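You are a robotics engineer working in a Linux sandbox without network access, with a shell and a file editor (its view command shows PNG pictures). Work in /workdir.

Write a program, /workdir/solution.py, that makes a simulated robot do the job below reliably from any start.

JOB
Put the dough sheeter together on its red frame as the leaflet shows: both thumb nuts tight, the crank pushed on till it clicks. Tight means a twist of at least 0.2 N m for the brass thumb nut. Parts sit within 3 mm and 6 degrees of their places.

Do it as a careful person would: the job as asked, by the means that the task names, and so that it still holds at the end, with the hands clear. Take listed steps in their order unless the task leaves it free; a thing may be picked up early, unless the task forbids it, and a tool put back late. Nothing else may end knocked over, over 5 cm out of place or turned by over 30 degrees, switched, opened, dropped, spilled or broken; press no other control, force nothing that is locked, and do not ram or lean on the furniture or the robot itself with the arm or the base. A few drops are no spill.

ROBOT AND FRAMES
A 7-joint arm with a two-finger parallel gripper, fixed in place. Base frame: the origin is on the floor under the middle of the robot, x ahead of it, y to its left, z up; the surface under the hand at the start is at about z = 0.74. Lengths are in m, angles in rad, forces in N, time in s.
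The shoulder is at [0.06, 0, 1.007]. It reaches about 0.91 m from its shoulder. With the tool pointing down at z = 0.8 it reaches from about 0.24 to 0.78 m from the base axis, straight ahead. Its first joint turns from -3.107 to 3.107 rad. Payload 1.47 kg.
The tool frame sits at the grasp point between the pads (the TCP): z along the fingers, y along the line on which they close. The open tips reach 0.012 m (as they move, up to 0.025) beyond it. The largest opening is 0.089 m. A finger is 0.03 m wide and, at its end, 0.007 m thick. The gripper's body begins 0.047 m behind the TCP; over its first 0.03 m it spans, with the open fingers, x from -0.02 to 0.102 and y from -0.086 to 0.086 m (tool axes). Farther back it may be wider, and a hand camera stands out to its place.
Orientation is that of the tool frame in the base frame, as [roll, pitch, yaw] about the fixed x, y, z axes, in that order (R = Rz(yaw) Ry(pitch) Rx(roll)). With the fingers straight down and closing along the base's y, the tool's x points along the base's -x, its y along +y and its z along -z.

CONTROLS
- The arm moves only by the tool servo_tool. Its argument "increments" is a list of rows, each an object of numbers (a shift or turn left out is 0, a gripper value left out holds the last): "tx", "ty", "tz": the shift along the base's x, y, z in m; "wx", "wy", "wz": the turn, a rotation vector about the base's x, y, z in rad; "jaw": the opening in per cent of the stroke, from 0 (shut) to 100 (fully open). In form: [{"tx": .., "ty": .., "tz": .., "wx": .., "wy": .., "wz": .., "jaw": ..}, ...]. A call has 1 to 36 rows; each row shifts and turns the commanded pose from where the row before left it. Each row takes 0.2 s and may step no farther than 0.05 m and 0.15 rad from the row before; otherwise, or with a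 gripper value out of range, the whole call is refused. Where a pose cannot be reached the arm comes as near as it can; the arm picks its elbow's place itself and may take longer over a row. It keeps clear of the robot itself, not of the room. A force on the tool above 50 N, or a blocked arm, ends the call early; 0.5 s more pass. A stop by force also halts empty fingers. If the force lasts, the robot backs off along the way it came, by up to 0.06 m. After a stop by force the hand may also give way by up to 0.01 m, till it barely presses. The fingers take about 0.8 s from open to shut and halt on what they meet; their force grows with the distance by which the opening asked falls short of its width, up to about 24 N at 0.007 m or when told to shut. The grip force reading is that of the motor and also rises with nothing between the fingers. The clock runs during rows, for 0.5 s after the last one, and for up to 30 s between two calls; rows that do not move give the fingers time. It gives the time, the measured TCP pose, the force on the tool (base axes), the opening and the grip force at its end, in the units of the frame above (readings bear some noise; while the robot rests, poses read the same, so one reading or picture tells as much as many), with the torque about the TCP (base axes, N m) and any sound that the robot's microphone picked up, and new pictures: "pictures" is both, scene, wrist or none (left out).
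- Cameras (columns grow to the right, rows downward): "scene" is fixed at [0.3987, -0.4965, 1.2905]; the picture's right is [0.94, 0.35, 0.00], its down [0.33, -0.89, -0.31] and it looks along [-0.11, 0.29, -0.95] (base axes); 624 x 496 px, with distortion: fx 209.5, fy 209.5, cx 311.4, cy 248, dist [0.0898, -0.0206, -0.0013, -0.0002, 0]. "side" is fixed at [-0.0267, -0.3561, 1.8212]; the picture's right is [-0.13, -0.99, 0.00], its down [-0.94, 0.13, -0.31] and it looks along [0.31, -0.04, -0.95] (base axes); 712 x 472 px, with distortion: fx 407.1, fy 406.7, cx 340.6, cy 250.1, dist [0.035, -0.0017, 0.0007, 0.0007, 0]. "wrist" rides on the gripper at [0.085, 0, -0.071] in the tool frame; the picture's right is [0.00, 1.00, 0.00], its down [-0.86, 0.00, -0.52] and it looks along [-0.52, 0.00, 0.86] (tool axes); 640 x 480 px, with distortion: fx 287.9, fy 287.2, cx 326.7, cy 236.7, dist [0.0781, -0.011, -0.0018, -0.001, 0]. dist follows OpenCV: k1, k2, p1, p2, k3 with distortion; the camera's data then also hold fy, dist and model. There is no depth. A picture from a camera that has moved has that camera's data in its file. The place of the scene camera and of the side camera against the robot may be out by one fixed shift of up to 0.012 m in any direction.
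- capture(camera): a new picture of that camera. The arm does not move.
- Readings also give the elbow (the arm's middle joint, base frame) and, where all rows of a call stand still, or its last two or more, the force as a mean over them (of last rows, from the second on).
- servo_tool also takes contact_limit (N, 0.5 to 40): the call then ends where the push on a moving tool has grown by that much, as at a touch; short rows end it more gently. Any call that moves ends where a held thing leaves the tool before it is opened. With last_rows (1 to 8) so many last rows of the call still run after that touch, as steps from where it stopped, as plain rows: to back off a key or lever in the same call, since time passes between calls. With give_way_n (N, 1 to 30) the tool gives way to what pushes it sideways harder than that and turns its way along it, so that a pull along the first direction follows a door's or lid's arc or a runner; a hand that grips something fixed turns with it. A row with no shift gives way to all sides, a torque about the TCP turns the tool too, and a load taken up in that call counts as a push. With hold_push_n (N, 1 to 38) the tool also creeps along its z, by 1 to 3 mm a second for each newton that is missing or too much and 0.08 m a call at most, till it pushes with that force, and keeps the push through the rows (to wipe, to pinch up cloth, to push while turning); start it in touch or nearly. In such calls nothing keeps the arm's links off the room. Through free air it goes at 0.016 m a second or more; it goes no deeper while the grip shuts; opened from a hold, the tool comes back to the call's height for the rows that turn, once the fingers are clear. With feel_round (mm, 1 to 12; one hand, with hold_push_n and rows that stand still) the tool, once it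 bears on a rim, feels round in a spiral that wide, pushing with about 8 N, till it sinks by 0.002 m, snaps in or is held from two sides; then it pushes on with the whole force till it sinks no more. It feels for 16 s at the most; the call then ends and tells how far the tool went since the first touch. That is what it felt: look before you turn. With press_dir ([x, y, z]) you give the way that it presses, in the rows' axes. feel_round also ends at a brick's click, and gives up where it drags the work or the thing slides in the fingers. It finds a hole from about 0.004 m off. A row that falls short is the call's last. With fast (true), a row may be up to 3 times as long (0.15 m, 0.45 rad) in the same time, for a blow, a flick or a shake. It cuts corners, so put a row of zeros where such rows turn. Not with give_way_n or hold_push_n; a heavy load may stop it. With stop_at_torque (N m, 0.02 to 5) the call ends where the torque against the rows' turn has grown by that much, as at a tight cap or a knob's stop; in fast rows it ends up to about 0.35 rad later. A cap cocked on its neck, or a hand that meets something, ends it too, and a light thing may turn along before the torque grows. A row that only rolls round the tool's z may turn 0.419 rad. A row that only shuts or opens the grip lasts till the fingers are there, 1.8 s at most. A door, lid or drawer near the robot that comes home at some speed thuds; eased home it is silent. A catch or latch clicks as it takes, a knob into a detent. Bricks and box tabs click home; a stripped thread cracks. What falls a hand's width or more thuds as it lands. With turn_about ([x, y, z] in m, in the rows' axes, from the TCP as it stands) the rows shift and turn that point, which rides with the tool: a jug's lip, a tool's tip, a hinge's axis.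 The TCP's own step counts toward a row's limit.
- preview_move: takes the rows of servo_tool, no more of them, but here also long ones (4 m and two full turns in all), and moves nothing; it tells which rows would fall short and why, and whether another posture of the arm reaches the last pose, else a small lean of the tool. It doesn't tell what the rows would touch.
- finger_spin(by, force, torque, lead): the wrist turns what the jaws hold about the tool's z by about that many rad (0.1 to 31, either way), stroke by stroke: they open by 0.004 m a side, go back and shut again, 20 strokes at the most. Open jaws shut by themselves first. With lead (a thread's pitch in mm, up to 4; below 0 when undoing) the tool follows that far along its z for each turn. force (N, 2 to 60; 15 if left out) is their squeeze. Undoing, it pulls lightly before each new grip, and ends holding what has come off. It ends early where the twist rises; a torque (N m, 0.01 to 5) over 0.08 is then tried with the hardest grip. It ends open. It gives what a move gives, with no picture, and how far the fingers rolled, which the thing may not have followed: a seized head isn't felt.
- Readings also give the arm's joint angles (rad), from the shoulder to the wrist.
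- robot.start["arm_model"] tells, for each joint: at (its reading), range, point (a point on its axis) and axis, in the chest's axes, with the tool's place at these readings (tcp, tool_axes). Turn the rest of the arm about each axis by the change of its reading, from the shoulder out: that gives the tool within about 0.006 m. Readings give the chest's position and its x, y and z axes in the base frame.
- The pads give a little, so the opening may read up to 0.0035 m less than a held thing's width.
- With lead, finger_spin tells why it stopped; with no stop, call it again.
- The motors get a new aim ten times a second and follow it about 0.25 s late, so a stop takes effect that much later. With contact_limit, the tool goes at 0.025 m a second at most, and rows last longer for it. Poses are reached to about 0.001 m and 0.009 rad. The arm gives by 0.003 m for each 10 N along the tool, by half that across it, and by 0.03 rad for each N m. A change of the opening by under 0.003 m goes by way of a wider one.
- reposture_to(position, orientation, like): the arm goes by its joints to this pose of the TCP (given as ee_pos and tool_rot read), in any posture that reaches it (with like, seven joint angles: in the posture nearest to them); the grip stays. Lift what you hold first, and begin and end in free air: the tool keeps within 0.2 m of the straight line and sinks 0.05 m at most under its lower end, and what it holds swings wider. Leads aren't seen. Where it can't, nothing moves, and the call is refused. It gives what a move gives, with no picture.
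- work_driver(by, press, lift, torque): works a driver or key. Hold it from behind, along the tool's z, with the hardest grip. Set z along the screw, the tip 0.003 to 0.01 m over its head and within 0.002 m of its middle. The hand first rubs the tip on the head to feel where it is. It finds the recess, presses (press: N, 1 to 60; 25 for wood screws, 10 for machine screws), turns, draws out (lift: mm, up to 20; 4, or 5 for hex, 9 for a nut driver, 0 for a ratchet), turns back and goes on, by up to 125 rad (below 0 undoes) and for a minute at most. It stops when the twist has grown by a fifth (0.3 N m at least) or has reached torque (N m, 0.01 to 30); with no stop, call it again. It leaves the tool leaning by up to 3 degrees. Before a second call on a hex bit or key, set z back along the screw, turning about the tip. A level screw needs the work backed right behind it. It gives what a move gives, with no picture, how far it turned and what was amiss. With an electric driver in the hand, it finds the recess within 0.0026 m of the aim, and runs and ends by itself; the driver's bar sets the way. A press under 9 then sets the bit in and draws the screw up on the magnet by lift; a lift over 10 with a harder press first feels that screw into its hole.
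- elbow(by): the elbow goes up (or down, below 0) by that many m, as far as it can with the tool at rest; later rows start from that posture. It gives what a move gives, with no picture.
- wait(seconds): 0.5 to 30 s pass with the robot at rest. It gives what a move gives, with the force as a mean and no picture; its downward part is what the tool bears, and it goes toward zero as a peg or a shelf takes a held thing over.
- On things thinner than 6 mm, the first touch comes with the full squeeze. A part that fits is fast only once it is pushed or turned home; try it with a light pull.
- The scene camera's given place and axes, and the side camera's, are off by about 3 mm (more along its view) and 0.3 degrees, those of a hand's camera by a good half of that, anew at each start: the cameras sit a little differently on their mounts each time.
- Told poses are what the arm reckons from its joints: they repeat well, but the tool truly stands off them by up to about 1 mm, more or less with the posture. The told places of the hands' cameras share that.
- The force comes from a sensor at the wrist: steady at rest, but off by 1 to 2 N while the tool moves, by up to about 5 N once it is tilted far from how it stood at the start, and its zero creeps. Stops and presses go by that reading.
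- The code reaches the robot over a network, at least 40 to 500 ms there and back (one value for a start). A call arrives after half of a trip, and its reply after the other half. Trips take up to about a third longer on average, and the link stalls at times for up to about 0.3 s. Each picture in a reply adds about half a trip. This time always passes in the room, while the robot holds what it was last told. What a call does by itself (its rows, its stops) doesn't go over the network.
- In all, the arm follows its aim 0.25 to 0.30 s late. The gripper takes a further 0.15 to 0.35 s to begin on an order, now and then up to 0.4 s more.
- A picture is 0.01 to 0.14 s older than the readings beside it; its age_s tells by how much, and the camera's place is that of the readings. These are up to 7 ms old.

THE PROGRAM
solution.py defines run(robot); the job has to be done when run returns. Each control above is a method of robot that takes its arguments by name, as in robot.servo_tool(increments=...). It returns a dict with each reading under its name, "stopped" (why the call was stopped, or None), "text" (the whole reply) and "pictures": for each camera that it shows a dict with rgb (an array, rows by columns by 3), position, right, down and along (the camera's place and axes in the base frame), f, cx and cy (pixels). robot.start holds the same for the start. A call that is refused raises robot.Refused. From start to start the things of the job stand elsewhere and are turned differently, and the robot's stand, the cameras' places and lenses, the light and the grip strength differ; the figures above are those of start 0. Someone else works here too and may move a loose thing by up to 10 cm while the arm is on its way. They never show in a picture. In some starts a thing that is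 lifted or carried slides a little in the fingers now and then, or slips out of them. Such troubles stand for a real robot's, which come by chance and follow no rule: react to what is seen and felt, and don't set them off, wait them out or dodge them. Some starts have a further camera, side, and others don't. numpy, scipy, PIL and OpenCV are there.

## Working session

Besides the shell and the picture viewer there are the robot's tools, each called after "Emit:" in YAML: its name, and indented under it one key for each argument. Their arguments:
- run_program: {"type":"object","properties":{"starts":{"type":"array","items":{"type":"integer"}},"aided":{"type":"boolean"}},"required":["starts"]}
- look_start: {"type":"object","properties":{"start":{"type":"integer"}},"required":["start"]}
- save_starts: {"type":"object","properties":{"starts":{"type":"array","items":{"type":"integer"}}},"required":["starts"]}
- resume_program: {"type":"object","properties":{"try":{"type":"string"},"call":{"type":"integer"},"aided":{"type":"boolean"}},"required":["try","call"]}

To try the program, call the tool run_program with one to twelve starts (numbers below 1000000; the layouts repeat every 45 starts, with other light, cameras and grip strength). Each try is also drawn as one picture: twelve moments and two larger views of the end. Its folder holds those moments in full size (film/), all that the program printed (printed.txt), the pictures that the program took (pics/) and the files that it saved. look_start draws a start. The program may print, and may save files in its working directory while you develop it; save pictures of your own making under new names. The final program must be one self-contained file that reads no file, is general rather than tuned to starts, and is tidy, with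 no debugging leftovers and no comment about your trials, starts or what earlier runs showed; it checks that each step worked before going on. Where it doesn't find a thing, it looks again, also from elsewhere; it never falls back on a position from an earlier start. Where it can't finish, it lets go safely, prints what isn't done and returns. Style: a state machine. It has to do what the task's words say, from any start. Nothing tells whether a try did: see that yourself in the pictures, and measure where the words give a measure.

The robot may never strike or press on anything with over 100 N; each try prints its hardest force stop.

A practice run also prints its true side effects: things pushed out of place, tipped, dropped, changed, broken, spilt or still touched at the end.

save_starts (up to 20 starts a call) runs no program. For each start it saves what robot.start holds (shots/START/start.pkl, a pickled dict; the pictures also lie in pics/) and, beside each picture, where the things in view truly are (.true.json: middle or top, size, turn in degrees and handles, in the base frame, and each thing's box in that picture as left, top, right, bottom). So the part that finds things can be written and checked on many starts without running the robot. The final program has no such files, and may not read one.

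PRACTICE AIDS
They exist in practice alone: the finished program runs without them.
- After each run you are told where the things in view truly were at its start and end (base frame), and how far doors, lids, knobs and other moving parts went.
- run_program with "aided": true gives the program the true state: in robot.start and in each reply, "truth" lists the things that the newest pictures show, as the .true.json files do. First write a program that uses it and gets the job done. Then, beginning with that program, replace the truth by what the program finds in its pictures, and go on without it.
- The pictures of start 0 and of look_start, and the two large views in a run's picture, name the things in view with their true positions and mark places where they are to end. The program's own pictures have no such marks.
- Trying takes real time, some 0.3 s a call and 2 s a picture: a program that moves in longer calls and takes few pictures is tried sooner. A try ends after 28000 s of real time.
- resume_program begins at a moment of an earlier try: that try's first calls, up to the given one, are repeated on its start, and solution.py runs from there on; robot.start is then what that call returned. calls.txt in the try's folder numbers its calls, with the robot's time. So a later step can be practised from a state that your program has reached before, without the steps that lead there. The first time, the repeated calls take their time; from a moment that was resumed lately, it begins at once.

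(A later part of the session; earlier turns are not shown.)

```bash
cd /workdir; cat src/f_arm.py; cat tmp/dry.py
```

```text
# ---------------------------------------------------------------- the arm

FULL_OPENING = 0.089
FOLDED = 2.4
DOWN = rot_x(np.pi)


class Trouble(Exception):
    """A step did not go as planned."""


def jaw(opening):
    return float(np.clip(100 * opening / FULL_OPENING, 0, 100))


def damped_steps(J, error):
    return (J @ np.linalg.solve(J.transpose(0, 2, 1) @ J + 1e-4 * np.eye(6), error[..., None]))[..., 0]


class Kinematics:
    """The arm's chain, for many postures at once."""

    def __init__(self, start):
        model = start["arm_model"]
        chest = pose(start["chest position"])
        chest[:3, :3] = np.array(start["chest axes"]).T
        self.zero = np.array(model["at"])
        self.points = apply(chest, model["point"])
        self.axes = np.array([chest[:3, :3] @ unit(a) for a in model["axis"]])
        self.tool = pose(model["tcp"])
        self.tool[:3, :3] = Rotation.from_matrix(np.array(model["tool_axes"]).T).as_matrix()
        self.tool = chest @ self.tool
        self.shoulder = self.points[0]
        self.limits = np.array(model["range"]) + [0.12, -0.12]
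        self.limits[3], self.limits[4] = (0.72, 3.13), (-4.7, 4.7)

    def forward(self, q):
        """The tool's poses, and each joint's place and axis."""
        T = np.tile(np.eye(4), (len(q), 1, 1))
        link = T.copy()
        points, axes = [], []
        for j in range(7):
            points.append(T[:, :3, :3] @ self.points[j] + T[:, :3, 3])
            axes.append(T[:, :3, :3] @ self.axes[j])
            link[:, :3, :3] = Rotation.from_rotvec(np.outer(q[:, j] - self.zero[j], self.axes[j])).as_matrix()
            link[:, :3, 3] = self.points[j] - link[:, :3, :3] @ self.points[j]
            T = T @ link
        return T @ self.tool, np.stack(points, axis=1), np.stack(axes, axis=1)

    def natural(self, targets):
        """A first guess with the elbow up."""
        wrist = targets[:, :3, 3] - 0.25 * targets[:, :3, 2] - self.shoulder
        bearing = np.arctan2(wrist[:, 1], wrist[:, 0])
        side = np.c_[-np.sin(bearing), np.cos(bearing), 0 * bearing]
        q = np.tile([0, 0.3, 0, 1.7, 0, 1.1, 0], (len(targets), 1))
        q[:, 0] = bearing
        q[:, 6] = np.arctan2(-np.sum(targets[:, :3, 0] * side, axis=1), -np.sum(targets[:, :3, 1] * side, axis=1))
        return q

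    def solve(self, targets):
        """Joint angles for each pose, and whether they reach it; the wrist turns over only where it has to."""
        targets = np.array(targets)
        guess = self.natural(targets)
        q, reached = self.refine(targets, guess)
        tucked = np.flatnonzero((q[:, 3] > FOLDED) & ((q[:, 5] < 0.1) | ~reached) & (np.abs(guess[:, 6]) > 1.5))
        if len(tucked):
            guess[:, 1:] = np.c_[np.tile([-0.1, 0, 2.8, np.pi, 0.4], (len(q), 1)), wrap(guess[:, 6] - np.pi)]
            other, works = self.refine(targets[tucked], guess[tucked])
            q[tucked[works]], reached[tucked[works]] = other[works], True
        q[:, 4] = wrap(q[:, 4])
        return q, reached

    def refine(self, targets, q):
        ease = np.array([1, 1, 0.15, 1, 1, 1, 1])
        for _ in range(30):
            T, points, axes = self.forward(q)
            turn = Rotation.from_matrix(targets[:, :3, :3] @ T[:, :3, :3].transpose(0, 2, 1)).as_rotvec()
            error = np.c_[targets[:, :3, 3] - T[:, :3, 3], 0.3 * turn]
            reached = np.linalg.norm(error, axis=1) < 5e-4
            if reached.all():
                break
            J = np.concatenate([np.cross(axes, T[:, None, :3, 3] - points), 0.3 * axes], axis=2) * ease[:, None]
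            step = damped_steps(J, error) * ease
            stretched = (q[:, 3] <= self.limits[3, 0]) & (step[:, 3] < 0)
            if stretched.any():
                J[:, 3] = 0
                step[stretched] = damped_steps(J[stretched], error[stretched]) * ease
            step *= 0.4 / np.maximum(0.4, np.abs(step).max(axis=1, keepdims=True))
            q = np.clip(q + step, self.limits[:, 0], self.limits[:, 1])
        return q, reached


class Arm:
    """Moves the tool, and keeps the last readings."""

    def __init__(self, robot):
        self.robot = robot
        self.chain = Kinematics(robot.start)
        self.reply = self.earlier = robot.start
        self.camera_error, self.bias = np.eye(4), np.eye(4)
        self.sounds = ""

    @property
    def tool(self):
        T = pose(self.reply["ee_pos"] + self.bias[:3, 3])
        T[:3, :3] = self.bias[:3, :3] @ Rotation.from_euler("xyz", self.reply["tool_rot"]).as_matrix()
        return T

    def match_readings(self, views):
        """Finds the small bias, in base axes, by which the tool's readings stand off those of its camera."""
        unmount = inv(views[0].told) @ views[0].tool
        terms = np.vstack([np.c_[view.tool[:3, :3], np.eye(3)] for view in views])
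        gaps = np.vstack([np.c_[(view.told @ unmount - view.tool)[:3, 3], rotvec_of(view.told @ unmount @ inv(view.tool))]
                          for view in views])
        self.bias = pose(*np.linalg.lstsq(terms, gaps, rcond=0.02)[0][3:].T) @ self.bias

    @property
    def joints(self):
        return np.array(self.reply["joint angles"])

    @property
    def opening(self):
        return self.reply["gripper_width"]

    @property
    def twist(self):
        """The torque on the tool about the upright."""
        return self.reply["ft_torque"][2]

    def call(self, control, **arguments):
        """Runs a control of the robot; tells why it was stopped, or None."""
        self.earlier, self.reply = self.reply, control(**arguments)
        self.sounds += "".join(line for line in self.reply["text"].splitlines() if line.startswith("heard"))
        return self.reply["stopped"]

    def send(self, rows, **options):
        return self.call(self.robot.servo_tool, increments=rows, **options)

    def follow(self, poses, step=0.045, opening=None, still=0, picture=False, **options):
        """Goes through the poses in straight lines, with rows of up to step; tells why it was stopped, or None."""
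        rows, last = [], self.tool
        for target, length in zip(poses, np.broadcast_to(step, len(poses))):
            offset, turn = target[:3, 3] - last[:3, 3], rotvec_of(target @ inv(last))
            count = int(np.ceil(max(np.linalg.norm(offset) / length, np.linalg.norm(turn) / 0.145, 1e-6)))
            row = dict(zip(("tx", "ty", "tz", "wx", "wy", "wz"), (np.r_[offset, turn] / count).tolist()))
            rows += [dict(row) for _ in range(count)]
            last = target
        rows += [{"tx": 0.0} for _ in range(still)]
        if opening is not None:
            rows[0]["jaw"] = jaw(opening)
        for done in range(0, len(rows), 36):
            shoot = picture and done + 36 >= len(rows)
            stopped = self.send(rows[done:done + 36], pictures="wrist" if shoot else "none", **options)
            if stopped:
                return stopped
        return None

    def set_opening(self, opening):
        self.send([{"jaw": jaw(opening)}])

    def spin(self, **options):
        """Turns what is between the fingers; tells why that was stopped, or None."""
        return self.call(self.robot.finger_spin, **options)

    def rise_to(self, height, step=0.02):
        self.follow([moved(self.tool, max(0.0, height - self.tool[2, 3]) * UP)], step=step)

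    def raise_elbow(self):
        """Brings the elbow back up where it has sagged sideways."""
        elbows = self.chain.forward(np.array([self.chain.solve([self.tool])[0][0], self.joints]))[1][:, 3]
        if np.linalg.norm(elbows[0] - elbows[1]) > 0.05:
            try:
                self.call(self.robot.elbow, by=0.3)
            except self.robot.Refused:
                pass

    def reposture(self, target):
        """Goes by the joints into the elbow-up posture, where the arm finds a way."""
        try:
            self.call(self.robot.reposture_to, position=target[:3, 3].tolist(),
                      orientation=Rotation.from_matrix(target[:3, :3]).as_euler("xyz").tolist(),
                      like=self.chain.solve([target])[0][0].tolist())
        except self.robot.Refused:
            pass

    def twisted(self):
        """Whether the arm has swung out of its elbow-up posture."""
        return np.abs(self.chain.solve([self.tool])[0][0] - self.joints).max() > 1.2 or self.joints[5] < 0.2

    def straighten(self):
        """Goes back into the elbow-up posture, high over the table."""
        self.rise_to(TABLE_Z + 0.36)
        self.reposture(shift(*self.chain.shoulder[:2]) @ rot_z(heading(self.tool[:3, 3])) @ shift(0.42, 0, 1.1) @ DOWN)

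    def view(self):
        """The hand camera's picture from the present pose."""
        if "wrist" not in self.reply["pictures"]:
            self.follow([], still=1, picture=True)
        return View(self.reply["pictures"]["wrist"], self.camera_error, self.tool, self.opening)
# kinematic dry run of the state machine: no physics, perfect vision
from data import *
import prog as S, time, sys
NAMES=dict(frame=FRAME,tray=TRAY,drive=DRIVE,idler=IDLER,white=WHITE,blue=BLUE,table=FEED,bridge=BRIDGE,nut=NUT,crank=CRANK)
class Fake:
    Refused=KeyError
    def __init__(s,n):
        s.start=pickle.load(open(f'/workdir/shots/{n}/start.pkl','rb')); s.ch=Kinematics(s.start); s.T=toolof(s.start); s.w=0.089; s.job=None; s.short=0
    def reply(s,stopped=None):
        q=s.ch.solve([s.T])[0][0]
        return {'ee_pos':s.T[:3,3].copy(),'tool_rot':Rotation.from_matrix(s.T[:3,:3]).as_euler('xyz'),'joint angles':q,'gripper_width':s.w,'ft_torque':[0,0,s.__dict__.get('tq',0)],'stopped':stopped,'text':'heard: snap','pictures':{}}
    def servo_tool(s,increments,**k):
        for r in increments:
            p=s.T[:3,3]+[r.get(a,0) for a in('tx','ty','tz')]; s.T=pose(rotvec=[r.get(a,0) for a in('wx','wy','wz')])@s.T; s.T[:3,3]=p
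            if 'jaw' in r: s.w=r['jaw']*0.00089 or s.job.plan.grasp.width
        q,ok=s.ch.solve([s.T]); s.tq=0.3*('stop_at_torque' in k)
        if not ok[0]:
            F=s.ch.forward(q)[0][0]; e=np.linalg.norm((F-s.T)[:3,3])
            if e>0.008: s.T=F; s.short+=1
        return s.reply()
    def reposture_to(s,position,orientation,like):
        s.T=pose(position); s.T[:3,:3]=Rotation.from_euler('xyz',orientation).as_matrix(); return s.reply()
    def elbow(s,by): return s.reply()
    def finger_spin(s,**k):
        s.T=moved(s.T,(s.job.part.pose[2,3]+0.0317-s.T[2,3])*UP); return s.reply('rose to the torque')
Arm.view=lambda s:None
class Dry(Job):
    note=lambda *a:None
    def see_held(s,v): s.part.pose=s.arm.tool@s.held
    def see_frame(s,v): pass
    def check(s): return s.tick_off
    def find(s):
        s.msg.append('LOST'); return None
def layout(n,rng=None):
    r=Fake(n); job=r.job=Dry(r); job.msg=[]
    sc=job.scene=Scene.__new__(Scene); sc.things=[]; sc.log=[]; sc.top=np.zeros(MAP_SIZE[::-1],np.uint8)
    tr=truth(n); xs=[T[0,3] for k,T in tr]
    a,b=((np.array([min(0.29,min(xs)-0.05),-0.62])-MAP_CORNER)/MAP_CELL).astype(int),((np.array([0.95,0.65])-MAP_CORNER)/MAP_CELL).astype(int)
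    sc.top[a[1]:b[1],a[0]:b[0]]=1; sc.bare=sc.top.copy()
    for k,T in sorted(tr,key=lambda t:t[0]!='frame'): sc.add(NAMES[k],T)
    job.frame=f=sc.things[0]; job.frame_seen=True
    b=heading(f.middle); u=np.array([np.cos(b),np.sin(b),0])
    for d in np.arange(0.1,0.3,0.005):
        L=moved(shift(*f.middle[:2],TABLE_Z)@rot_z(b),d*u)
        if all(gap(LEAFLET.shape,L,t.shape,t.pose,0.03)>0.024 for t in sc.things): sc.add(LEAFLET,L); break
    R=[t for t in sc.things if t.kind in(DRIVE,IDLER)]
    if len(R)==2:
        c=(R[0].pose[:3,3]+R[1].pose[:3,3])/2; sc.add(REST,shift(*c[:2],TABLE_Z)@rot_z(heading(R[0].pose[:3,0])))
    job.planner=Planner(job.arm.chain,sc)
    sc.look_closely=lambda part,v:(0.5,part.pose)
    sc.long_end=lambda p,v:(0.5,p.pose)
    return job
def go(job,state,hook=None):
    S.print=lambda *a:job.msg.append('!'+' '.join(map(str,a)))
    while state:
        name=state.__name__
        if hook: state=hook(job,state) or state
        state=job.advance(state)
        if name=='choose' and job.plan and state==job.approach:
            p=job.plan; job.msg.append(f"{job.part.kind.name.split()[0][:3]}{'*' if p.place.goal.seat is None else ''}{'SQ' if job.planner.squeeze else ''}{p.cost:.1f}/{np.degrees(tilt_of(p.pick.tool)):.0f}/{np.degrees(tilt_of(p.place.tool)):.0f}")
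        if job.setbacks>3: break
    return ' '.join(job.msg)
if __name__=='__main__':
    for n in map(int,sys.argv[1:]):
        t=time.time(); job=layout(n); print(n,len(job.scene.things),go(job,job.choose_crank_side),'short',job.arm.robot.short,f'{time.time()-t:.0f}s',flush=True)
```

```bash
cd /workdir; cat src/h_job.py | head -360
```

```text
# ---------------------------------------------------------------- the job

MOST_SETBACKS = 9
CLEAR_HEIGHT = TABLE_Z + 0.19
THREAD_PITCH_MM = 1.0
NUT_TORQUE, NUT_TRIAL, NUT_TIGHT = 0.35, 0.28, 0.25
NUT_GRIP_HEIGHT, NUT_TO_TOOL, NUT_OPENING = 0.0115, 0.0202, 0.038
# The way of a part's leading corner into its pockets: outward along and across the frame and up (mm), with its two leans.
LEAN_IN = [((-2.8, -3.4, 10.0), 0.06, 0.09), ((-2.8, -3.4, 3.0), 0.06, 0.09), ((0.8, -3.4, 3.0), 0.06, 0.09),
           ((0.8, -3.4, 3.0), 0.0, 0.09), ((0.3, 1.4, 3.0), 0.0, 0.09), ((0.3, 1.4, 3.0), 0.0, 0.0),
           ((0.0, 0.0, 3.0), 0.0, 0.0)]

Missing = collections.namedtuple("Missing", "kind near fallen")


class Step:
    """A step of the leaflet: a kind of part, its seats in frame axes, and how far out of a seat it meets a rim."""

    def __init__(self, kind, seats, entry):
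        self.kind, self.seats, self.entry = kind, list(seats), entry


def on_both_sides(seat):
    return [seat, HALF_TURN @ seat]


def leaflet_steps():
    return [Step(TRAY, [shift(z=0.0118)], 0.0066),
            Step(WHITE, on_both_sides(shift(0.08, 0, 0.0438)), 0.0722),
            Step(DRIVE, [shift(z=0.0633)], 0.009),
            Step(BLUE, on_both_sides(shift(0.08, 0, 0.0638)), 0.0522),
            Step(IDLER, [shift(z=0.0948)], 0.009),
            Step(WHITE, on_both_sides(shift(0.08, 0, 0.1153) @ UPSIDE_DOWN), 0.0207),
            Step(FEED, on_both_sides(shift(0, 0.0501, 0.0118)), 0.0066),
            Step(BRIDGE, [shift(z=0.116)], 0.0236),
            Step(NUT, on_both_sides(shift(0.08, -0.023, 0.1238)), 0.0158),
            Step(CRANK, [shift(0.0996, 0, 0.0633) @ ON_END], 0.0158)]


class Job:
    """The state machine: each state is a method that gives the next state."""

    def __init__(self, robot):
        self.arm = Arm(robot)
        self.steps = leaflet_steps()
        self.scene = self.planner = self.frame = None
        self.part = self.plan = self.place = self.held = None
        self.setbacks = self.misfits = self.searches = 0
        self.missing = self.pending = self.nut_axes = None
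        self.frame_seen, self.doubtful = False, set()

    def run(self):
        state = self.survey
        while state:
            state = self.advance(state)

    def advance(self, state):
        try:
            return state()
        except (Trouble, self.arm.robot.Refused, ValueError, IndexError) as trouble:
            print(f"{self.step.kind.name}, {state.__name__}: {trouble}")
            self.setbacks += 1
            if state in (self.give_up, self.finish):
                return self.finish if state == self.give_up else None
            return self.recover if self.setbacks <= MOST_SETBACKS + 2 else self.give_up

    @property
    def step(self):
        return self.steps[0]

    # ------------------------------------------------------------ moving and looking

    def lookout(self, bearing, distance, height, tilt, spin=0.0):
        """A tool pose so far from the shoulder, leaning out so that the camera looks down."""
        turned = shift(*self.arm.chain.shoulder[:2]) @ rot_z(bearing)
        return turned @ shift(distance, 0, height) @ rot_y(-tilt) @ rot_z(spin) @ DOWN

    def shapes(self, opening=0.0):
        """What moves with the tool, each with its pose in tool axes."""
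        if self.held is None:
            return [(fingers_at(max(self.arm.opening, opening)), np.eye(4)), (HAND_BODY, np.eye(4))]
        return [(fingers_at(self.arm.opening), np.eye(4)), (HAND_BODY, np.eye(4)), (self.part.shape, self.held)]

    def obstacles(self):
        return self.planner.obstacles(None if self.held is None else self.part)

    def travel(self, target, opening=None, picture=False):
        """Goes clear of all things to a point straight above the target, or to the target itself."""
        shapes, obstacles = self.shapes(opening or 0.0), self.obstacles()
        path = self.planner.route(self.arm.tool, target, shapes, obstacles)
        if path is None:
            raise Trouble("no clear way for the hand")
        if self.held is not None:
            path = self.planner.lowered(path, self.arm.tool, target, shapes, obstacles)
        self.move(path, opening=opening, still=1, picture=picture)
        self.arm.raise_elbow()

    def swing_in(self, target):
        """Folds the arm beside the frame, where it has room, then swings it in to a pose close to the robot."""
        arm, shoulder, shapes = self.arm, self.arm.chain.shoulder, self.shapes()
        things = self.scene.placed(but=self.part)
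        for turn, skew in itertools.product((0.7, -0.7, 1.0, -1.0, 1.3, -1.3), (0.0, 0.3, -0.3, 0.55, -0.55)):
            arc = [swung(moved(target, 0.005 * UP), shoulder, angle) for angle in np.linspace(turn, 0, 12)]
            outward = unit((arc[0][:3, 3] - shoulder) * [1, 1, 0])
            above = self.lookout(heading(outward), 0.42, 1.07, 0.0)
            beside = moved(swung(arc[0], arc[0][:3, 3], skew), 0.05 * (outward + UP))
            (upright, folded, last), reached = arm.chain.solve([above, beside, target])
            if (reached.all() and abs(folded[4]) < 2.85 and abs(folded[4] - last[4]) < 1.5
                    and self.planner.clear(arm.chain.forward(np.linspace(upright, folded, 16))[0], shapes, things, 0.03)
                    and self.planner.clear(arc, shapes, things, 0.008)):
                self.travel(above)
                arm.reposture(beside)
                self.note("swing", turn, skew, arm.joints, twist_of(inv(beside) @ arm.tool) * 1000)
                if np.linalg.norm((arm.tool - beside)[:3, 3]) < 0.02:
                    self.move(arc + [target], step=0.02, still=1, picture=True)
                    return
        raise Trouble("the arm finds no way to fold")

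    def move(self, poses, **options):
        """A move that nothing should stop."""
        stopped = self.arm.follow(poses, **options)
        if stopped:
            raise Trouble(stopped)
        miss = twist_of(inv(poses[-1]) @ self.arm.tool)
        if np.linalg.norm(miss[:3]) > 0.008 or np.linalg.norm(miss[3:]) > 0.06:
            raise Trouble("the arm fell short")

    def look_from(self, target, opening=None):
        self.travel(target, opening, picture=True)
        return self.arm.view()

    def look_round(self, spot, height=0.95):
        """Pictures of a spot of the table from three sides."""
        offset = (spot - self.arm.chain.shoulder)[:2]
        distance = np.clip(np.linalg.norm(offset), 0.3, 0.62)
        spins = np.array([1.9, 0.0, -1.9]) * (1 if self.arm.joints[6] < 0 else -1)
        views = []
        for spin in spins:
            for tilt, rise in ((0.0, 0.0), (0.0, 0.06), (0.2, 0.12)):
                target = self.lookout(heading(offset), distance, height + rise, tilt, spin)
                if self.planner.clear([target], self.shapes(FULL_OPENING), self.obstacles(), 0.02):
                    views.append(self.look_from(target, FULL_OPENING if self.held is None else None))
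                    break
        return views

    def sweep(self, turn=0.0):
        """Pictures of all that is in reach: a near row, then a far row on the way back."""
        arm, views = self.arm, []
        side = 1 if heading(arm.tool[:3, 3]) > 0 else -1
        row = [self.lookout(side * np.radians(bearing) + turn, 0.53, 1.1, 0.45) for bearing in (70, 42, 14, -14, -42, -70)]
        row += [self.lookout(side * np.radians(bearing) + turn, 0.7, 1.14, 0.8) for bearing in (-66, -33, 0, 33, 66)]
        arm.follow([moved(arm.tool, max(0, 1.1 - arm.tool[2, 3]) * UP)], opening=FULL_OPENING)
        for target in row:
            arm.reposture(target)
            arm.follow([target], still=1, picture=True)
            views.append(arm.view())
        arm.reposture(self.lookout(heading(arm.tool[:3, 3]), 0.5, 1.1, 0.2))
        return views

    def see_held(self, view):
        """Measures how the part sits in the fingers; it may have slid or turned between the pads."""
        shape, tool, start = self.part.shape, view.tool, view.tool @ self.held
        blockers = self.scene.blockers(self.part, apply(start, shape.middle))
        pads = tool @ shift(z=0.018)
        ray = apply(inv(pads), view.eye)
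        sight = pads @ rot_y(np.arctan2(ray[0], ray[2]))
        expected = 0.85 * view.support(shape, start, blockers).amount + 1

        def slide(T):
            """The move from start across the line of sight, along it (which hardly shows) and about the pads."""
            return np.abs(twist_of(inv(sight) @ T @ inv(start) @ sight))[[0, 2, 4]]

        def settle(T, depth, turn):
            prior = spread((0.001, 0.0005, depth), (0.004, turn, 0.004), inv(sight) @ T)
            T = fit(shape, T, [view], prior, blockers, (4, 3, 2, 2, 1.5, 1.5))
            rating, _, amount = view.support(shape, T, blockers)
            return rating * min(1.0, amount / expected), T

        kept = settle(start, 0.00005, 0.001)
        results = [kept] if slide(kept[1])[0] < 0.0015 else []
        for reach, turn in ((0.008, 12), (0.012 + 0.6 * shape.radius, 60)):
            starts = [pads @ rot_y(angle) @ inv(pads) @ start for angle in np.radians(np.arange(-turn, turn + 1, 3))]
            found = scan(shape, starts, [view], grid_of(reach, 0.001, tool[:3, [0, 2]].T), 0.001, None, blockers)
            for rating, T in (settle(T, 0.002, 0.05) for T in [start] + [T for _, T in found[:3]]):
                results.append((rating - min(0.24, 0.05 + slide(T) @ (0, 0.5 / shape.radius, 0.25)), T))
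            rating, T = max(results, key=first)
            if rating > 0.24:
                break
        self.note("held", rating, twist_of(inv(pads) @ T @ inv(start) @ pads) * 1000, np.array([r[0] for r in results]))
        self.part.pose = T if rating > 0.1 else start
        self.held = inv(tool) @ self.part.pose

    def see_frame(self, views):
        """Measures the frame's pose afresh, as far as it shows."""
        shape, start, blockers = self.frame.shape, self.frame.pose, self.scene.blockers(self.frame)
        steady = fit(shape, start, views, spread((3e-4, 3e-4, 2e-4), (5e-4, 5e-4, 1e-3)), blockers, (4, 3, 2, 2, 1.5, 1.5))
        rating, _, amount = backing(shape, steady, views, blockers)
        self.note("frame", rating, amount, twist_of(inv(start) @ steady) * 1000)
        if amount < 40:
            return
        pushed = fit(shape, start, views, level_freedom(start), blockers, (12, 8, 6, 4, 3, 2, 1.5, 1.5))
        pushed_rating = backing(shape, pushed, views, blockers).rating
        if max(rating, pushed_rating) < 0.17:
            self.frame_seen = False
            raise Trouble("the frame does not show where it stood")
        self.set_frame(pushed if pushed_rating > rating + 0.07 else steady)

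    def set_frame(self, place):
        """The fitted parts go with the frame."""
        self.frame.pose, self.frame_seen = place, True
        for thing in self.scene.things:
            if thing.seat is not None:
                thing.pose = place @ thing.seat

    # ------------------------------------------------------------ where the held part is going

    def goals(self, seats):
        return [Goal(self.frame.pose @ seat @ turn, 0.0, seat @ turn)
                for seat in seats for turn in LOOK_ALIKES[self.step.kind]]

    def alike_goals(self, goal):
        if goal.seat is not None:
            return self.goals(self.step.seats)
        return [goal._replace(pose=goal.pose @ turn) for turn in LOOK_ALIKES[self.part.kind]]

    @property
    def goal(self):
        goal = self.place.goal
        return goal if goal.seat is None else goal._replace(pose=self.frame.pose @ goal.seat)

    @property
    def out(self):
        return way_out(self.goal)

    def target(self, height):
        """The tool's pose with the held part so far out of its goal."""
        return moved(self.goal.pose @ inv(self.held), height * self.out)

    def height(self):
        """How far the held part still is out of its goal."""
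        return (self.arm.tool[:3, 3] - self.target(0)[:3, 3]) @ self.out

    def miss(self):
        return twist_of(inv(self.goal.pose) @ self.arm.tool @ self.held) * 1000

    # ------------------------------------------------------------ states: finding and taking a part

    def survey(self):
        """Finds the frame, the parts and whatever else stands on the table."""
        self.searches += 1
        views = self.sweep(0.15 * (self.searches - 1))
        scene = self.scene = Scene(views)
        self.planner = Planner(self.arm.chain, scene)
        if not scene.search(FRAME, 1, views, least=0.2):
            if self.searches < 3:
                return self.survey
            print("the frame is nowhere to be seen")
            return self.finish
        self.frame = scene.things[0]
        scene.find_leaflet(views, self.frame.middle)
        views += self.look_round(self.frame.middle)
        self.arm.match_readings(views)
        place, self.arm.camera_error = calibrate(FRAME.shape, self.frame.pose, views)
        self.set_frame(place)
        for view in views:
            view.pose = view.told @ self.arm.camera_error
        for turn in (0.25, -0.25, None):
            if scene.find_parts(views) or turn is None:
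                break
            views += self.sweep(turn)
            scene.map_table(views)
        self.searches = 0
        return self.choose_crank_side

    def choose_crank_side(self):
        """The frame is alike at both ends; the crank goes where the hand has more room."""
        crank, seat = Thing(CRANK, np.eye(4)), self.steps[-1].seats[0]
        staying = [(t.shape, t.pose) for t in self.scene.things if t.kind in (FRAME, LEAFLET, REST, TIN)]
        costs = []
        for turn in (STRAIGHT, HALF_TURN):
            goal = Goal(self.frame.pose @ turn @ seat, 0.0, seat)
            places = [(tilt_of(grasp.pose), self.planner.placing(crank, grasp, [goal], others=staying))
                      for grasp in GRASPS[CRANK] if tilt_of(grasp.pose) < MOST_TILT]
            costs.append(min([place.cost + 5 * tilt ** 2 for tilt, place in places if place], default=np.inf))
        self.note("sides", np.array(costs))
        if costs[1] < costs[0]:
            self.frame.pose = self.frame.pose @ HALF_TURN
        return self.choose

    def choose(self):
        """Picks the next part and its grasp; only where nothing else works may the fingers brush its neighbours."""
        planner = self.planner
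        if self.setbacks > MOST_SETBACKS or not any(step.seats for step in self.steps):
            return self.finish
        if not self.step.seats:
            self.steps.pop(0)
            if self.step.kind is BRIDGE:
                return self.review
        parts = self.scene.loose(self.step.kind)
        if self.part in parts:
            parts = [self.part]
        parts = [part for part in parts if part.pose[2, 2] * self.step.seats[0][2, 2] > 0] or parts
        if not parts:
            return self.find
        for planner.squeeze in (0.0, 0.003):
            self.part, self.plan = planner.best_plan(parts, self.goals(self.step.seats))
            if self.plan:
                return self.approach
        self.lose(fallen=True)
        raise Trouble("the hand finds no way to take it")

    def review(self):
        """Looks the frame over before the bridge hides it."""
        self.see_frame(self.look_round(self.frame.middle, 0.97))
        return self.choose

    def lose(self, fallen):
        """Takes the present part off the list of known things, to be looked for."""
        self.scene.things.remove(self.part)
        self.missing = Missing(self.part.kind, self.missing.near if self.missing else self.part.middle, fallen)
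        self.part = self.held = self.pending = None

    def find(self):
        """Looks for a part round the spot where it was last, then over the whole table."""
        scene, self.searches = self.scene, self.searches + 1
        kind, near, fallen = self.missing or Missing(self.step.kind, None, False)
        if self.searches > 5:
            print(f"the {kind.name} is nowhere to be seen where the hand can take it")
            return self.finish
        if near is not None and self.searches % 2:
            views = self.look_round(near, 0.92 + 0.01 * self.searches)
        else:
            views, near = self.sweep(0.2 * (-1) ** (self.searches // 2)), None
        scene.map_table(views)
        if fallen and near is not None:
            scene.refresh(views, near)
        known = len(scene.things)
        if not fallen and kind in (DRIVE, IDLER):
            scene.find_rollers([kind], views)
        elif not fallen:
            scene.search(kind, 1, views, least=0.33)
        if len(scene.things) == known:
            rating, place = scene.search_fallen(kind, views, near)
            self.note("fallen", rating, place is not None and twist_of(place))
            if rating < (0.33 if self.searches < 3 else 0.25):
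                if near is None and rating > 0.15:
                    self.missing = Missing(kind, apply(place, kind.shape.middle), fallen)
                return self.find
            scene.add(kind, place)
        self.part = scene.things[-1]
        self.part.disturbed = True
        return self.choose

    def hover(self):
        """Goes to just above the planned grasp."""
        pick = self.plan.pick
        top = apply(self.part.pose, self.part.shape.corners)[:, 2].max()
        target = moved(pick.tool, (top + 0.035 - lowest(fingers_at(pick.opening), pick.tool)) * UP)
```

```bash
cd /workdir; sed -n 361,702p src/h_job.py
```

```text
        self.travel(target, pick.opening)
        self.move([target], still=1, picture=True)

    def approach(self):
        """Looks at the part from just above its grasp."""
        part, pick = self.part, self.plan.pick
        self.hover()
        view, hovering = self.arm.view(), self.arm.reply
        rating, place = self.scene.look_closely(part, view)
        self.note("look", rating, twist_of(inv(part.pose) @ place) * 1000)
        if rating < 0.23:
            self.lose(fallen=part.disturbed)
            raise Trouble("it is not where it was")
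        turned_over = place[2, :3] @ part.pose[2, :3] < 0.9
        part.pose, self.missing, self.searches = place, None, 0
        if part.kind is DRIVE:
            rating, part.pose = self.scene.long_end(part, [view])
            if rating < 0.05:
                rating, part.pose = self.scene.long_end(part, [view] + self.look_round(part.middle))
            for other in self.scene.loose(IDLER) if rating < 0.05 and not part.disturbed else []:
                part.pose, other.pose = other.pose, part.pose
                raise Trouble("this is the short roller")
        plan = self.planner.transfer(part, part.pose, self.alike_goals(self.plan.place.goal))
        if turned_over or not plan:
            self.part = None
            raise Trouble("it lies otherwise than it seemed")
        self.plan = plan
        change = twist_of(inv(pick.tool) @ plan.pick.tool)
        if np.linalg.norm(change[:3]) > 0.02 or np.linalg.norm(change[3:]) > 0.3 or self.arm.reply is not hovering:
            self.hover()
        return self.grasp

    def grasp(self):
        arm, pick, grasp = self.arm, self.plan.pick, self.plan.grasp
        self.planner.spurned.append(grasp)
        self.move([moved(pick.tool, (arm.tool[2, 3] - pick.tool[2, 3] - 0.02) * UP)], opening=pick.opening)
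        self.move([pick.tool], step=0.005, contact_limit=8)
        arm.set_opening(0)
        if not self.holding():
            arm.set_opening(pick.opening)
            raise Trouble("the fingers did not close on the part")
        self.held = inv(grasp.pose)
        self.held[[0, 2], 3] += (inv(arm.tool) @ pick.tool)[[0, 2], 3]
        self.place, self.misfits = self.plan.place, 0
        self.move([moved(arm.tool, 0.01 * UP), moved(arm.tool, 0.04 * UP)], step=[0.005, 0.015], still=1, picture=True)
        return self.carry

    def holding(self):
        width = self.plan.grasp.width
        return max(0.0004, width - 0.005) < self.arm.opening < width + 0.003

    # ------------------------------------------------------------ states: putting it in place

    def carry(self):
        """Takes the part to its goal, or to a free spot where it no longer sits well in the fingers."""
        part, planner = self.part, self.planner
        if not self.holding():
            raise Trouble("it left the fingers")
        self.see_held(self.arm.view())
        grasp = Grasp(inv(self.held), self.plan.grasp.width, 0.0)
        goals = self.alike_goals(self.goal)
        slide = twist_of(self.held @ self.plan.grasp.pose)
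        if self.misfits >= 2:
            place = None
        elif self.misfits == 0 and np.linalg.norm(slide[:3]) < 0.002 and np.linalg.norm(slide[3:]) < 0.03:
            place = self.place
        else:
            place = planner.placing(part, grasp, goals, slack=0.002)
        for spot in [] if place else planner.free_spots(part):
            place = place or planner.placing(part, grasp, planner.stages(part.kind, spot, LOOK_ALIKES[part.kind]),
                                             slack=0.007)
        if not place:
            raise Trouble("there is no place for it as it is held")
        self.place = place
        staging = self.goal.seat is None
        target = self.target(0.03 if staging else self.step.entry + (0.01 if self.out is UP else 0.015))
        if self.out is not UP and self.arm.chain.solve([target])[0][0, 3] > FOLDED:
            self.swing_in(target)
        else:
            self.travel(target, picture=True)
        return self.set_down if staging else self.align

    def set_down(self):
        """Puts the part on the table, to be taken afresh."""
        self.see_held(self.arm.view())
        self.arm.follow([self.target(0.006), self.target(-0.004)], step=[0.005, 0.001], contact_limit=3)
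        if not self.holding() or self.height() > (0.008 if self.misfits <= 2 else 0.028):
            self.scene.mark_taken(apply(self.goal.pose, self.part.shape.middle))
            self.misfits = 2
            raise Trouble("it did not reach the table")
        return self.release

    def align(self):
        arm = self.arm
        for _ in range(3):
            view = arm.view()
            self.see_held(view)
            self.see_frame([view])
            target = self.target(self.step.entry + 0.005)
            near = np.linalg.norm((target - arm.tool)[:3, 3]) < 0.02
            self.note("miss", self.miss())
            self.move([target], step=0.005, still=1, picture=not near, contact_limit=8)
            if near:
                break
        ways = {TRAY: self.lean_in, FEED: self.lean_in, NUT: self.start_nut, CRANK: self.push_on}
        return ways.get(self.part.kind, self.insert)

    def lower(self, heights, steps, limit=6):
        """Brings the part toward its seat till it touches."""
        give = 3 + 5 * float(ramp(tilt_of(self.arm.tool), 0.45, 0.7))
        self.arm.follow([self.target(height) for height in heights], step=steps, contact_limit=limit, give_way_n=give)
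        self.note("lower", self.miss())
        if not self.holding():
            raise Trouble("it left the fingers")

    def feel(self, push):
        """Feels round on a rim for the way in, then eases the push."""
        for options in (dict(hold_push_n=push, feel_round=3), dict(hold_push_n=1)):
            self.arm.follow([], still=4, press_dir=(-self.out).tolist(), **options)
            self.note("felt", self.miss())

    def insert(self):
        entry = self.step.entry
        self.lower([entry + 0.002, entry - 0.003, 0.003, -0.003], [0.005, 0.001, 0.005, 0.001])
        if 0.003 < self.height() < entry + 0.005:
            self.feel(8)
        if self.height() > np.clip(entry / 3, 0.003, 0.007):
            raise Trouble("it did not reach its seat")
        return self.release

    def lean_in(self):
        """Sets a feed table into its pockets corner first, or the tray end first, so that the rims guide it."""
        tool = inv(self.held)
        if self.part.kind is TRAY:
            near, outer = -np.sign(tool[0, 0]), 0.0
        else:
            near, outer = np.sign(tool[0, 3]) or 1.0, -np.sign((inv(self.goal.pose) @ self.frame.pose)[1, 3])
        corner = shift(*self.part.shape.high[:2] * [near, outer])
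        self.arm.follow([self.goal.pose @ corner @ pose(np.multiply(offset, MM) * [near, outer, 1],
                                                        (-outer * across, near * along, 0)) @ inv(self.held @ corner)
                         for offset, along, across in LEAN_IN], step=0.002, contact_limit=8)
        self.note("leant", self.miss())
        self.lower([-0.003], 0.001)
        if self.height() > 0.003:
            raise Trouble("it did not reach its seat")
        return self.release

    def start_nut(self):
        """Sets the nut on the start of its thread."""
        arm, entry = self.arm, self.step.entry
        self.lower([entry + 0.002, 0.003], [0.003, 0.001], 3)
        if entry - 0.003 < self.height() < entry + 0.005:
            self.feel(5)
        if self.height() > entry - 0.003:
            raise Trouble("it did not go onto its stud")
        self.nut_axes = self.within_reach(np.r_[(arm.tool @ self.held)[:2, 3], self.goal.pose[2, 3] + NUT_GRIP_HEIGHT])
        arm.set_opening(self.place.opening)
        self.leave_part(self.tighten)
        return self.tighten

    def within_reach(self, point):
        """Axes at the point that lean toward the robot only as far as the arm needs to work along them."""
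        bearing = rot_z(heading(point - self.arm.chain.shoulder))
        leaning = [shift(*point) @ bearing @ rot_y(-lean) for lean in np.arange(0, 0.3, 0.02)]
        reached = self.arm.chain.solve([axes @ shift(z=NUT_TO_TOOL + 0.02) @ DOWN for axes in leaning])[1]
        return leaning[int(np.argmax(reached))] @ inv(bearing)

    def round_nut(self):
        """The tool pose, turned as the tool is now, with the fingers round the nut."""
        return self.nut_axes @ shift(z=NUT_TO_TOOL) @ rot_z(heading(self.arm.tool[:3, 1]) + np.pi / 2) @ DOWN

    def tighten(self):
        """Turns the nut down its thread till it bears the twist that makes it tight."""
        arm = self.arm
        if np.linalg.norm((arm.tool - self.round_nut())[:3, 3]) > 0.03:
            self.travel(moved(self.round_nut(), 0.04 * UP), self.place.opening)
        self.move([moved(self.round_nut(), 0.003 * UP)], step=0.003, still=1, contact_limit=6)
        if any(self.spin_nut() >= NUT_TIGHT or self.twist_borne() >= NUT_TIGHT for _ in range(6)):
            self.doubtful.discard(self.part)
        else:
            self.doubtful.add(self.part)
            self.setbacks += 2
        self.pending = self.check
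        self.withdraw()
        return self.check

    def spin_nut(self):
        """Spins the nut on; gives the twist that stopped it, or 0."""
        stopped = self.arm.spin(by=20, lead=THREAD_PITCH_MM, torque=NUT_TORQUE) or ""
        slipping = re.search(r"at about (\d+\.\d+) N m", stopped)
        return NUT_TORQUE if "rose to the torque" in stopped else float(slipping[1]) if slipping else 0.0

    def twist_borne(self):
        """Turns the nut on a little with the hardest grip, and measures the twist that this takes."""
        arm = self.arm
        arm.set_opening(NUT_OPENING)
        start = self.round_nut() @ rot_z(-arm.joints[6])
        self.move([start @ rot_z(share * arm.joints[6]) for share in (1, 0.5, 0)], step=0.003, contact_limit=6)
        arm.raise_elbow()
        unloaded = arm.twist
        arm.set_opening(0)
        if not self.holding():
            raise Trouble("the fingers did not close on the nut")
        stopped = arm.follow([arm.tool @ rot_z(angle) for angle in np.arange(1, 25) * 0.05],
                             stop_at_torque=max(0.1, NUT_TRIAL + unloaded - arm.twist))
        twist = NUT_TRIAL if "torque grew" in (stopped or "") else arm.twist - unloaded
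        self.note("spun", np.array([twist, 0, 0]) * 100)
        arm.set_opening(NUT_OPENING)
        return twist

    def push_on(self):
        """Pushes the crank onto the roller's end till it clicks."""
        entry, self.arm.sounds = self.step.entry, ""
        self.lower([entry + 0.002, -0.004], [0.003, 0.001], 5)
        if not self.clicked() and 0.004 < self.height() < entry + 0.005:
            self.feel(6)
        for limit in (8, 15):
            if not self.clicked() and self.height() < entry - 0.003:
                self.lower([-0.006], 0.001, limit)
        if not self.clicked() and not self.holds_fast():
            raise Trouble("it did not click")
        return self.release

    def clicked(self):
        return self.height() < 0.004 and any(sound in self.arm.sounds for sound in ("snap", "click"))

    def holds_fast(self):
        """Tries the part with a light pull."""
        return self.height() < 0.003 and self.arm.follow([self.target(0.008)], step=0.001, contact_limit=3) is not None

    def leave_part(self, pending):
        """From now on the part counts as standing at its goal, and the work goes on with the pending state."""
        self.part.pose, self.part.seat, self.part.disturbed = self.goal.pose, self.goal.seat, True
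        self.held, self.pending = None, pending
        self.planner.spurned.clear()

    def withdraw(self):
        self.move([moved(self.arm.tool, length * self.out) for length in (0.01, 0.04)], step=[0.005, 0.015])
        self.arm.rise_to(CLEAR_HEIGHT)

    def release(self):
        self.arm.follow([], still=3, give_way_n=2)
        self.arm.set_opening(self.place.opening)
        self.leave_part(None if self.goal.seat is None else self.tick_off if self.part.kind is CRANK else self.check)
        self.withdraw()
        return self.pending or self.choose

    def sitting(self, part, views, play, lead):
        """How well the pictures bear out the part in its seat; and a pose beyond play from it, if that has a lead."""
        blockers, out = self.scene.blockers(part), way_out(Goal(part.pose, 0.0, part.seat))
        seated = backing(part.shape, fit(part.shape, part.pose, views, spread(0.001, 0.02), blockers), views, blockers)
        others = [fit(part.shape, moved(part.pose, height * out), views, spread(0.003, 0.1), blockers, (5, 4, 3, 2, 2, 1.5))
                  for height in np.arange(0, self.step.entry + 0.004, 0.004)]
        rating, other = max(((backing(part.shape, T, views, blockers).rating, T) for T in others), key=first)
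        offset, turn = apply(other, part.shape.middle) - part.middle, rotvec_of(inv(part.pose) @ other)
        self.note("check", np.array([seated.rating, rating]), np.r_[offset, turn] * 1000, seated.amount)
        astray = np.linalg.norm(offset) > play or np.linalg.norm(turn) > 0.1
        return seated.rating, other if astray and rating > max(0.25, seated.rating + lead) else None

    def check(self):
        """Sees that the part sits in its seat, from several sides where one picture leaves a doubt."""
        part, views = self.part, [self.arm.view()]
        self.see_frame(views)
        rating, other = self.sitting(part, views, 0.0022, -0.02)
        if rating < 0.25 or other is not None:
            rating, other = self.sitting(part, views + self.look_round(part.middle, 0.97), 0.0027, 0.04)
        if part.kind is NUT:
            if other is not None:
                self.pending = self.tighten
                raise Trouble("it is not down on the bridge")
        elif other is not None:
            part.pose, part.seat, self.pending = other, None, None
            raise Trouble("it does not sit in its seat")
        elif rating < 0.12:
            self.lose(fallen=True)
            raise Trouble("it does not show in its seat")
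        return self.tick_off

    def tick_off(self):
        seats = self.step.seats
        seats.pop(int(np.argmin([np.linalg.norm((self.part.seat - seat)[:2, 3]) for seat in seats])))
        self.setbacks, self.pending = 0, None
        return self.choose

    def finish(self):
        """Says what is left undone, and lifts the hand clear."""
        left = [f"{len(step.seats)} x {step.kind.name}" for step in self.steps if step.seats]
        left += ["a thumb nut is screwed down, but its twist could not be confirmed" for _ in self.doubtful]
        print("not done: " + ", ".join(left) if left else "the sheeter is put together")
        self.arm.rise_to(TABLE_Z + 0.3)
        return None

    # ------------------------------------------------------------ states: after a setback

    def recover(self):
        """Gets the hand clear, then takes the work up again from what is known."""
        arm = self.arm
        if self.held is not None:
            self.part.pose = arm.tool @ self.held
            if self.holding():
                self.misfits += 1 if self.setbacks <= MOST_SETBACKS else 2
                length = np.clip(self.step.entry + 0.008 - self.height(), 0, 0.1)
                arm.follow([moved(arm.tool, length * self.out)], step=0.005)
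            else:
                back = np.subtract(arm.earlier["ee_pos"], arm.reply["ee_pos"])
                self.part.pose = moved(self.part.pose, back * min(1.0, 0.06 / (np.linalg.norm(back) + MM)))
                self.lose(fallen=True)
        if self.held is None and self.plan and arm.opening < self.plan.pick.opening - 0.004:
            arm.set_opening(self.plan.grasp.width + 0.008)
        arm.rise_to(CLEAR_HEIGHT, 0.015)
        if arm.twisted() or self.held is None and self.setbacks % 4 == 0:
            arm.straighten()
        if not self.frame_seen:
            return self.find_frame if self.frame else self.survey
        if self.held is not None:
            return self.carry
        if self.setbacks > MOST_SETBACKS:
            return self.finish
        return self.pending or (self.find if self.missing else self.choose)

    def find_frame(self):
        frame, scene = self.frame, self.scene
        views = self.look_round(frame.middle, 1.0)
        everything, scene.things = scene.things, [t for t in scene.things if t.seat is None and t is not frame]
        yaws = np.radians(np.arange(-45, 46, 3))
        rating, place = scene.match(FRAME, frame.middle, views, [frame.lying], 0.13, yaws)
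        scene.things = everything
        if rating < 0.15:
            raise Trouble("the frame does not show")
        self.set_frame(place)
        return self.recover

    def give_up(self):
        """Lowers what is still held till it rests on something, and opens the fingers."""
        if self.held is not None:
            self.arm.follow([moved(self.arm.tool, (TABLE_Z - self.arm.tool[2, 3]) * UP)], step=0.005, contact_limit=3)
            self.arm.set_opening(self.arm.opening + 0.008)
        return self.finish


def run(robot):
    Job(robot).run()
```

```bash
cd /workdir; cat src/c_models.py; cat tmp/far.py; cat tmp/r3.py; cp -r src src_bak_046
```

```text
def frame_solids():
    post = prism([(12.6, 43.8), (33.9, 43.8), (33.9, 116), (15.1, 116), (12.6, 111)], 0, (74.1, 85.9))
    fence = (11.8, 18.4)
    quarter = [post, box((65.8, 68.5), (19.3, 81), fence), box((52.3, 65.8), (19.3, 21.9), fence),
               box((52.3, 65.8), (78.3, 81), fence)]
    half = mirrored(quarter, 1, -1, 1) + [
        box((74.1, 85.9), (-33.9, 33.9), (11.8, 43.8)), box((56.7, 59.4), (-13.7, 13.7), fence),
        rod(2, (80, -23), [(116, 3), (138.7, 3), (139.6, 2.2)], 16)]
    return mirrored(half, -1, -1, 1) + [box((-109.6, 109.6), (-87.7, 87.7), (0, 11.8))]


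def block_solids(height, notch_below):
    """An H-shaped block that rides on the posts, with a half-round notch on top."""
    angles = np.linspace(0, np.pi / 2, 5)
    ys, deep = 5.5 * np.sin(angles), 5.5 * np.cos(angles)
    top, foot = height - 0.1 - deep, 0.1 + deep * notch_below
    zs = (0.1, height - 0.1)
    half = [prism([(ys[i], foot[i]), (ys[i + 1], foot[i + 1]), (ys[i + 1], top[i + 1]), (ys[i], top[i])],
                  0, (-10.55, 10.55)) for i in range(4)]
    half += [box((-10.55, 10.55), (5.5, 12), zs)] + mirrored([box((6.67, 10.55), (12, 16.9), zs)], -1, 1, 1)
    return mirrored(half, 1, -1, 1)


def tray_solids():
    walls = [box((-55.3, 55.3), (14.9, 17.3), (0, 17.9)), box((52.9, 55.3), (-14.9, 14.9), (0, 17.9))]
    return mirrored(walls, -1, -1, 1) + [box((-52.9, 52.9), (-14.9, 14.9), (0, 2))]


def roller_solids(drive):
    solids = [rod(0, (0, 0), [(-a, r), (b, r)], 24) for a, b, r in
              ((59.5, 59.5, 15), (67.4, 67.4, 8), (93.6, 99.6 if drive else 93.6, 5))]
    return solids + [rod(0, (0, 0), [(99.6, 3.7), (115.4, 3.7)], 24)] * drive


def rest_solids():
    chocks = [box((43.5, 53.4), ys, (7.7, 16)) for ys in ((16, 22), (50, 56))]
    return [box((-59.8, 59.8), (-65.6, 65.6), (0, 7.7))] + mirrored(mirrored(chocks, -1, 1, 1), 1, -1, 1)


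def table_solids():
    return mirrored([box((62.2, 64.8), (-26.8, 26.8), (0, 82.3))], -1, 1, 1) + [
        box((-62.2, 62.2), (-26.5, 26.5), (50.6, 65.4))]


def bridge_solids():
    hole = rod(2, (80, -23), [(7.8, 3.6), (8.05, 3.6)], 12)
    return [box((-93.8, 93.8), (-31.9, 31.9), (0, 7.8)), box((-34.3, 34.3), (-8.5, 8.5), (7.8, 29.8))] + mirrored(
        [hole], -1, -1, 1)


def nut_solids():
    return [rod(2, (0, 0), [(6, 12.85), (16, 12.85), (16.9, 12)], 32), rod(2, (0, 0), [(0.25, 9), (6, 9)], 20),
            rod(2, (0, 0), [(0, 3.85), (17.15, 3.85)], 16)]


def crank_solids():
    """The hub's socket opens downward at the origin."""
    return [rod(2, (0, 0), [(0, 10.8), (16.3, 10.8)]), rod(2, (40, 0), [(0, 10), (16.3, 10)]),
            box((-9.6, 50.3), (-9.3, 9.3), (16.3, 25.4)), rod(2, (40, 0), [(25.4, 6.3), (30, 9), (58, 9), (62, 6.1)])]


def leaflet_solids():
    """The sheet leans back from its lower edge, which lies along y."""
    return [prism([(0, 2), (148.5, 259.2), (149.5, 258.7), (1, 1.5)], 1, (-210, 210))]


def fingertip(opening):
    """How far the tips reach beyond the tool's origin at this opening."""
    return float(np.interp(opening, [0.02, 0.035, 0.045, 0.062, 0.075, 0.089],
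                           [0.025, 0.0242, 0.023, 0.0199, 0.0166, 0.0122]))


@functools.cache
def fingers_shape(opening_mm):
    pad, tip = opening_mm / 2, fingertip(opening_mm * MM) / MM
    outline = [(-11, tip), (11, tip), (15, tip - 4), (15, tip - 43), (-15, tip - 43), (-15, tip - 4)]
    elbow = min(pad + 44, 86)
    finger = [prism(outline, 1, (pad, pad + 6.8)), box((-9, 9), (pad + 6.8, pad + 13), (tip - 43, tip - 19)),
              prism([(pad, tip - 42), (pad + 16, tip - 41), (elbow, tip - 66), (elbow, -80), (35, -95),
                     (10, -70)], 0, (-17, 17))]
    return Shape(mirrored(finger, 1, -1, 1), spacing=4)


def fingers_at(opening):
    """The fingers at this opening, in tool axes."""
    return fingers_shape(round(opening / MM))


HAND_BODY = Shape([box((-20, 30), (-36, 36), (-46, -77)),
                   np.vstack([box((-20, 20), (-40, 40), (-70,)), box((-40, 40), (-52, 52), (-110, -150))]),
                   box((66, 102), (-25, 25), (-97, -55)), box((-56, -34), (-26, 26), (-128, -72)),
                   prism([(30, -130), (40, -130), (80, -88), (70, -84)], 1, (-6, 6)),
                   rod(2, (0, 0), [(-290, 55), (-150, 50)], 8)], spacing=6)
import dry
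from dry import *
base=dry.truth
for n in range(26):
    try:
        f=[T for k,T in base(n) if k=='frame'][0]; print(n,round(np.hypot(*f[:2,3]),3),[round(float(np.hypot(*(apply(f,p)[:2]-[0.06,0]))),3) for p in ([.08,-.023,0],[-.08,.023,0])],end='; ')
    except Exception as e: pass
print(flush=True)
for n,d,turn in ((24,0.02,0),(24,0.0,1.57),(25,0.05,0),(25,0.04,1.57),(0,0.08,0),(3,0.11,0),(21,0.11,0),(23,0.1,0.8),(24,0.02,0.8),(24,0.02,-0.6)):
    def shifted(n):
        tr=base(n); f=[T for k,T in tr if k=='frame'][0]; u=unit((f[:3,3]-[0.06,0,0])*[1,1,0])
        return [(k,moved(T,d*u)@rot_z(turn) if k=='frame' else T) for k,T in tr]
    dry.truth=shifted
    t=time.time(); job=layout(n); print(n,d,turn,round(np.hypot(*(job.frame.middle[:2]-[0.06,0])),3),go(job,job.choose_crank_side),'short',job.arm.robot.short,f'{time.time()-t:.0f}s',flush=True)
import sys,pickle; sys.path.insert(0,'/workdir')
exec(open('/workdir/prog.py').read()); 
src=open('/workdir/dv/log.py').read().replace("open('log.txt','w')","sys.stdout"); exec(src)
st=pickle.load(open('/workdir/shots/0/start.pkl','rb'))
class R: start=st
job=Job(R); d=pickle.load(open('/workdir/runs/044_start69/st_323.pkl','rb')); thaw(job,d)
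D=pickle.load(open('/workdir/runs/044_start69/dump.pkl','rb')); T=D[-1]['tool']; op=D[-1]['opening']; del D
pickle.dump((T,op),open('/workdir/tmp/t69.pkl','wb'))
print(T[:3,3],tilt_of(T),op)
for t in job.scene.things:
    for nm,sh in (('fing',fingers_at(op)),('body',HAND_BODY)):
        g=[gap(sh,moved(T,h*UP),t.shape,t.pose) for h in (0,0.03,0.06,0.1)]
        if min(g)<0.02: say(t.kind.name,nm,np.array(g)*1000)
for h in (0,0.03,0.06,0.1,0.2):
    q,ok=job.arm.chain.solve([moved(T,h*UP)]); F=job.arm.chain.forward(q)[0][0]; say(h,q[0],ok,twist_of(inv(moved(T,h*UP))@F)*1000,[(t.kind.name,round(gap(HAND_BODY,F,t.shape,t.pose)*1000)) for t in job.scene.things if t.kind is LEAFLET])
pick=job.plan.pick; top = apply(job.part.pose, job.part.shape.corners)[:, 2].max()
target = moved(pick.tool, (top + 0.035 - lowest(fingers_at(pick.opening), pick.tool)) * UP)
say(target[:3,3],job.arm.chain.solve([target]))
for t in job.scene.things:
    for nm,sh in (('fing',fingers_at(op)),('body',HAND_BODY)):
        g=[gap(sh,moved(target,h*UP),t.shape,t.pose) for h in (0,0.03,0.06,0.1)]
        if min(g)<0.02: say('target',t.kind.name,nm,np.array(g)*1000)
```

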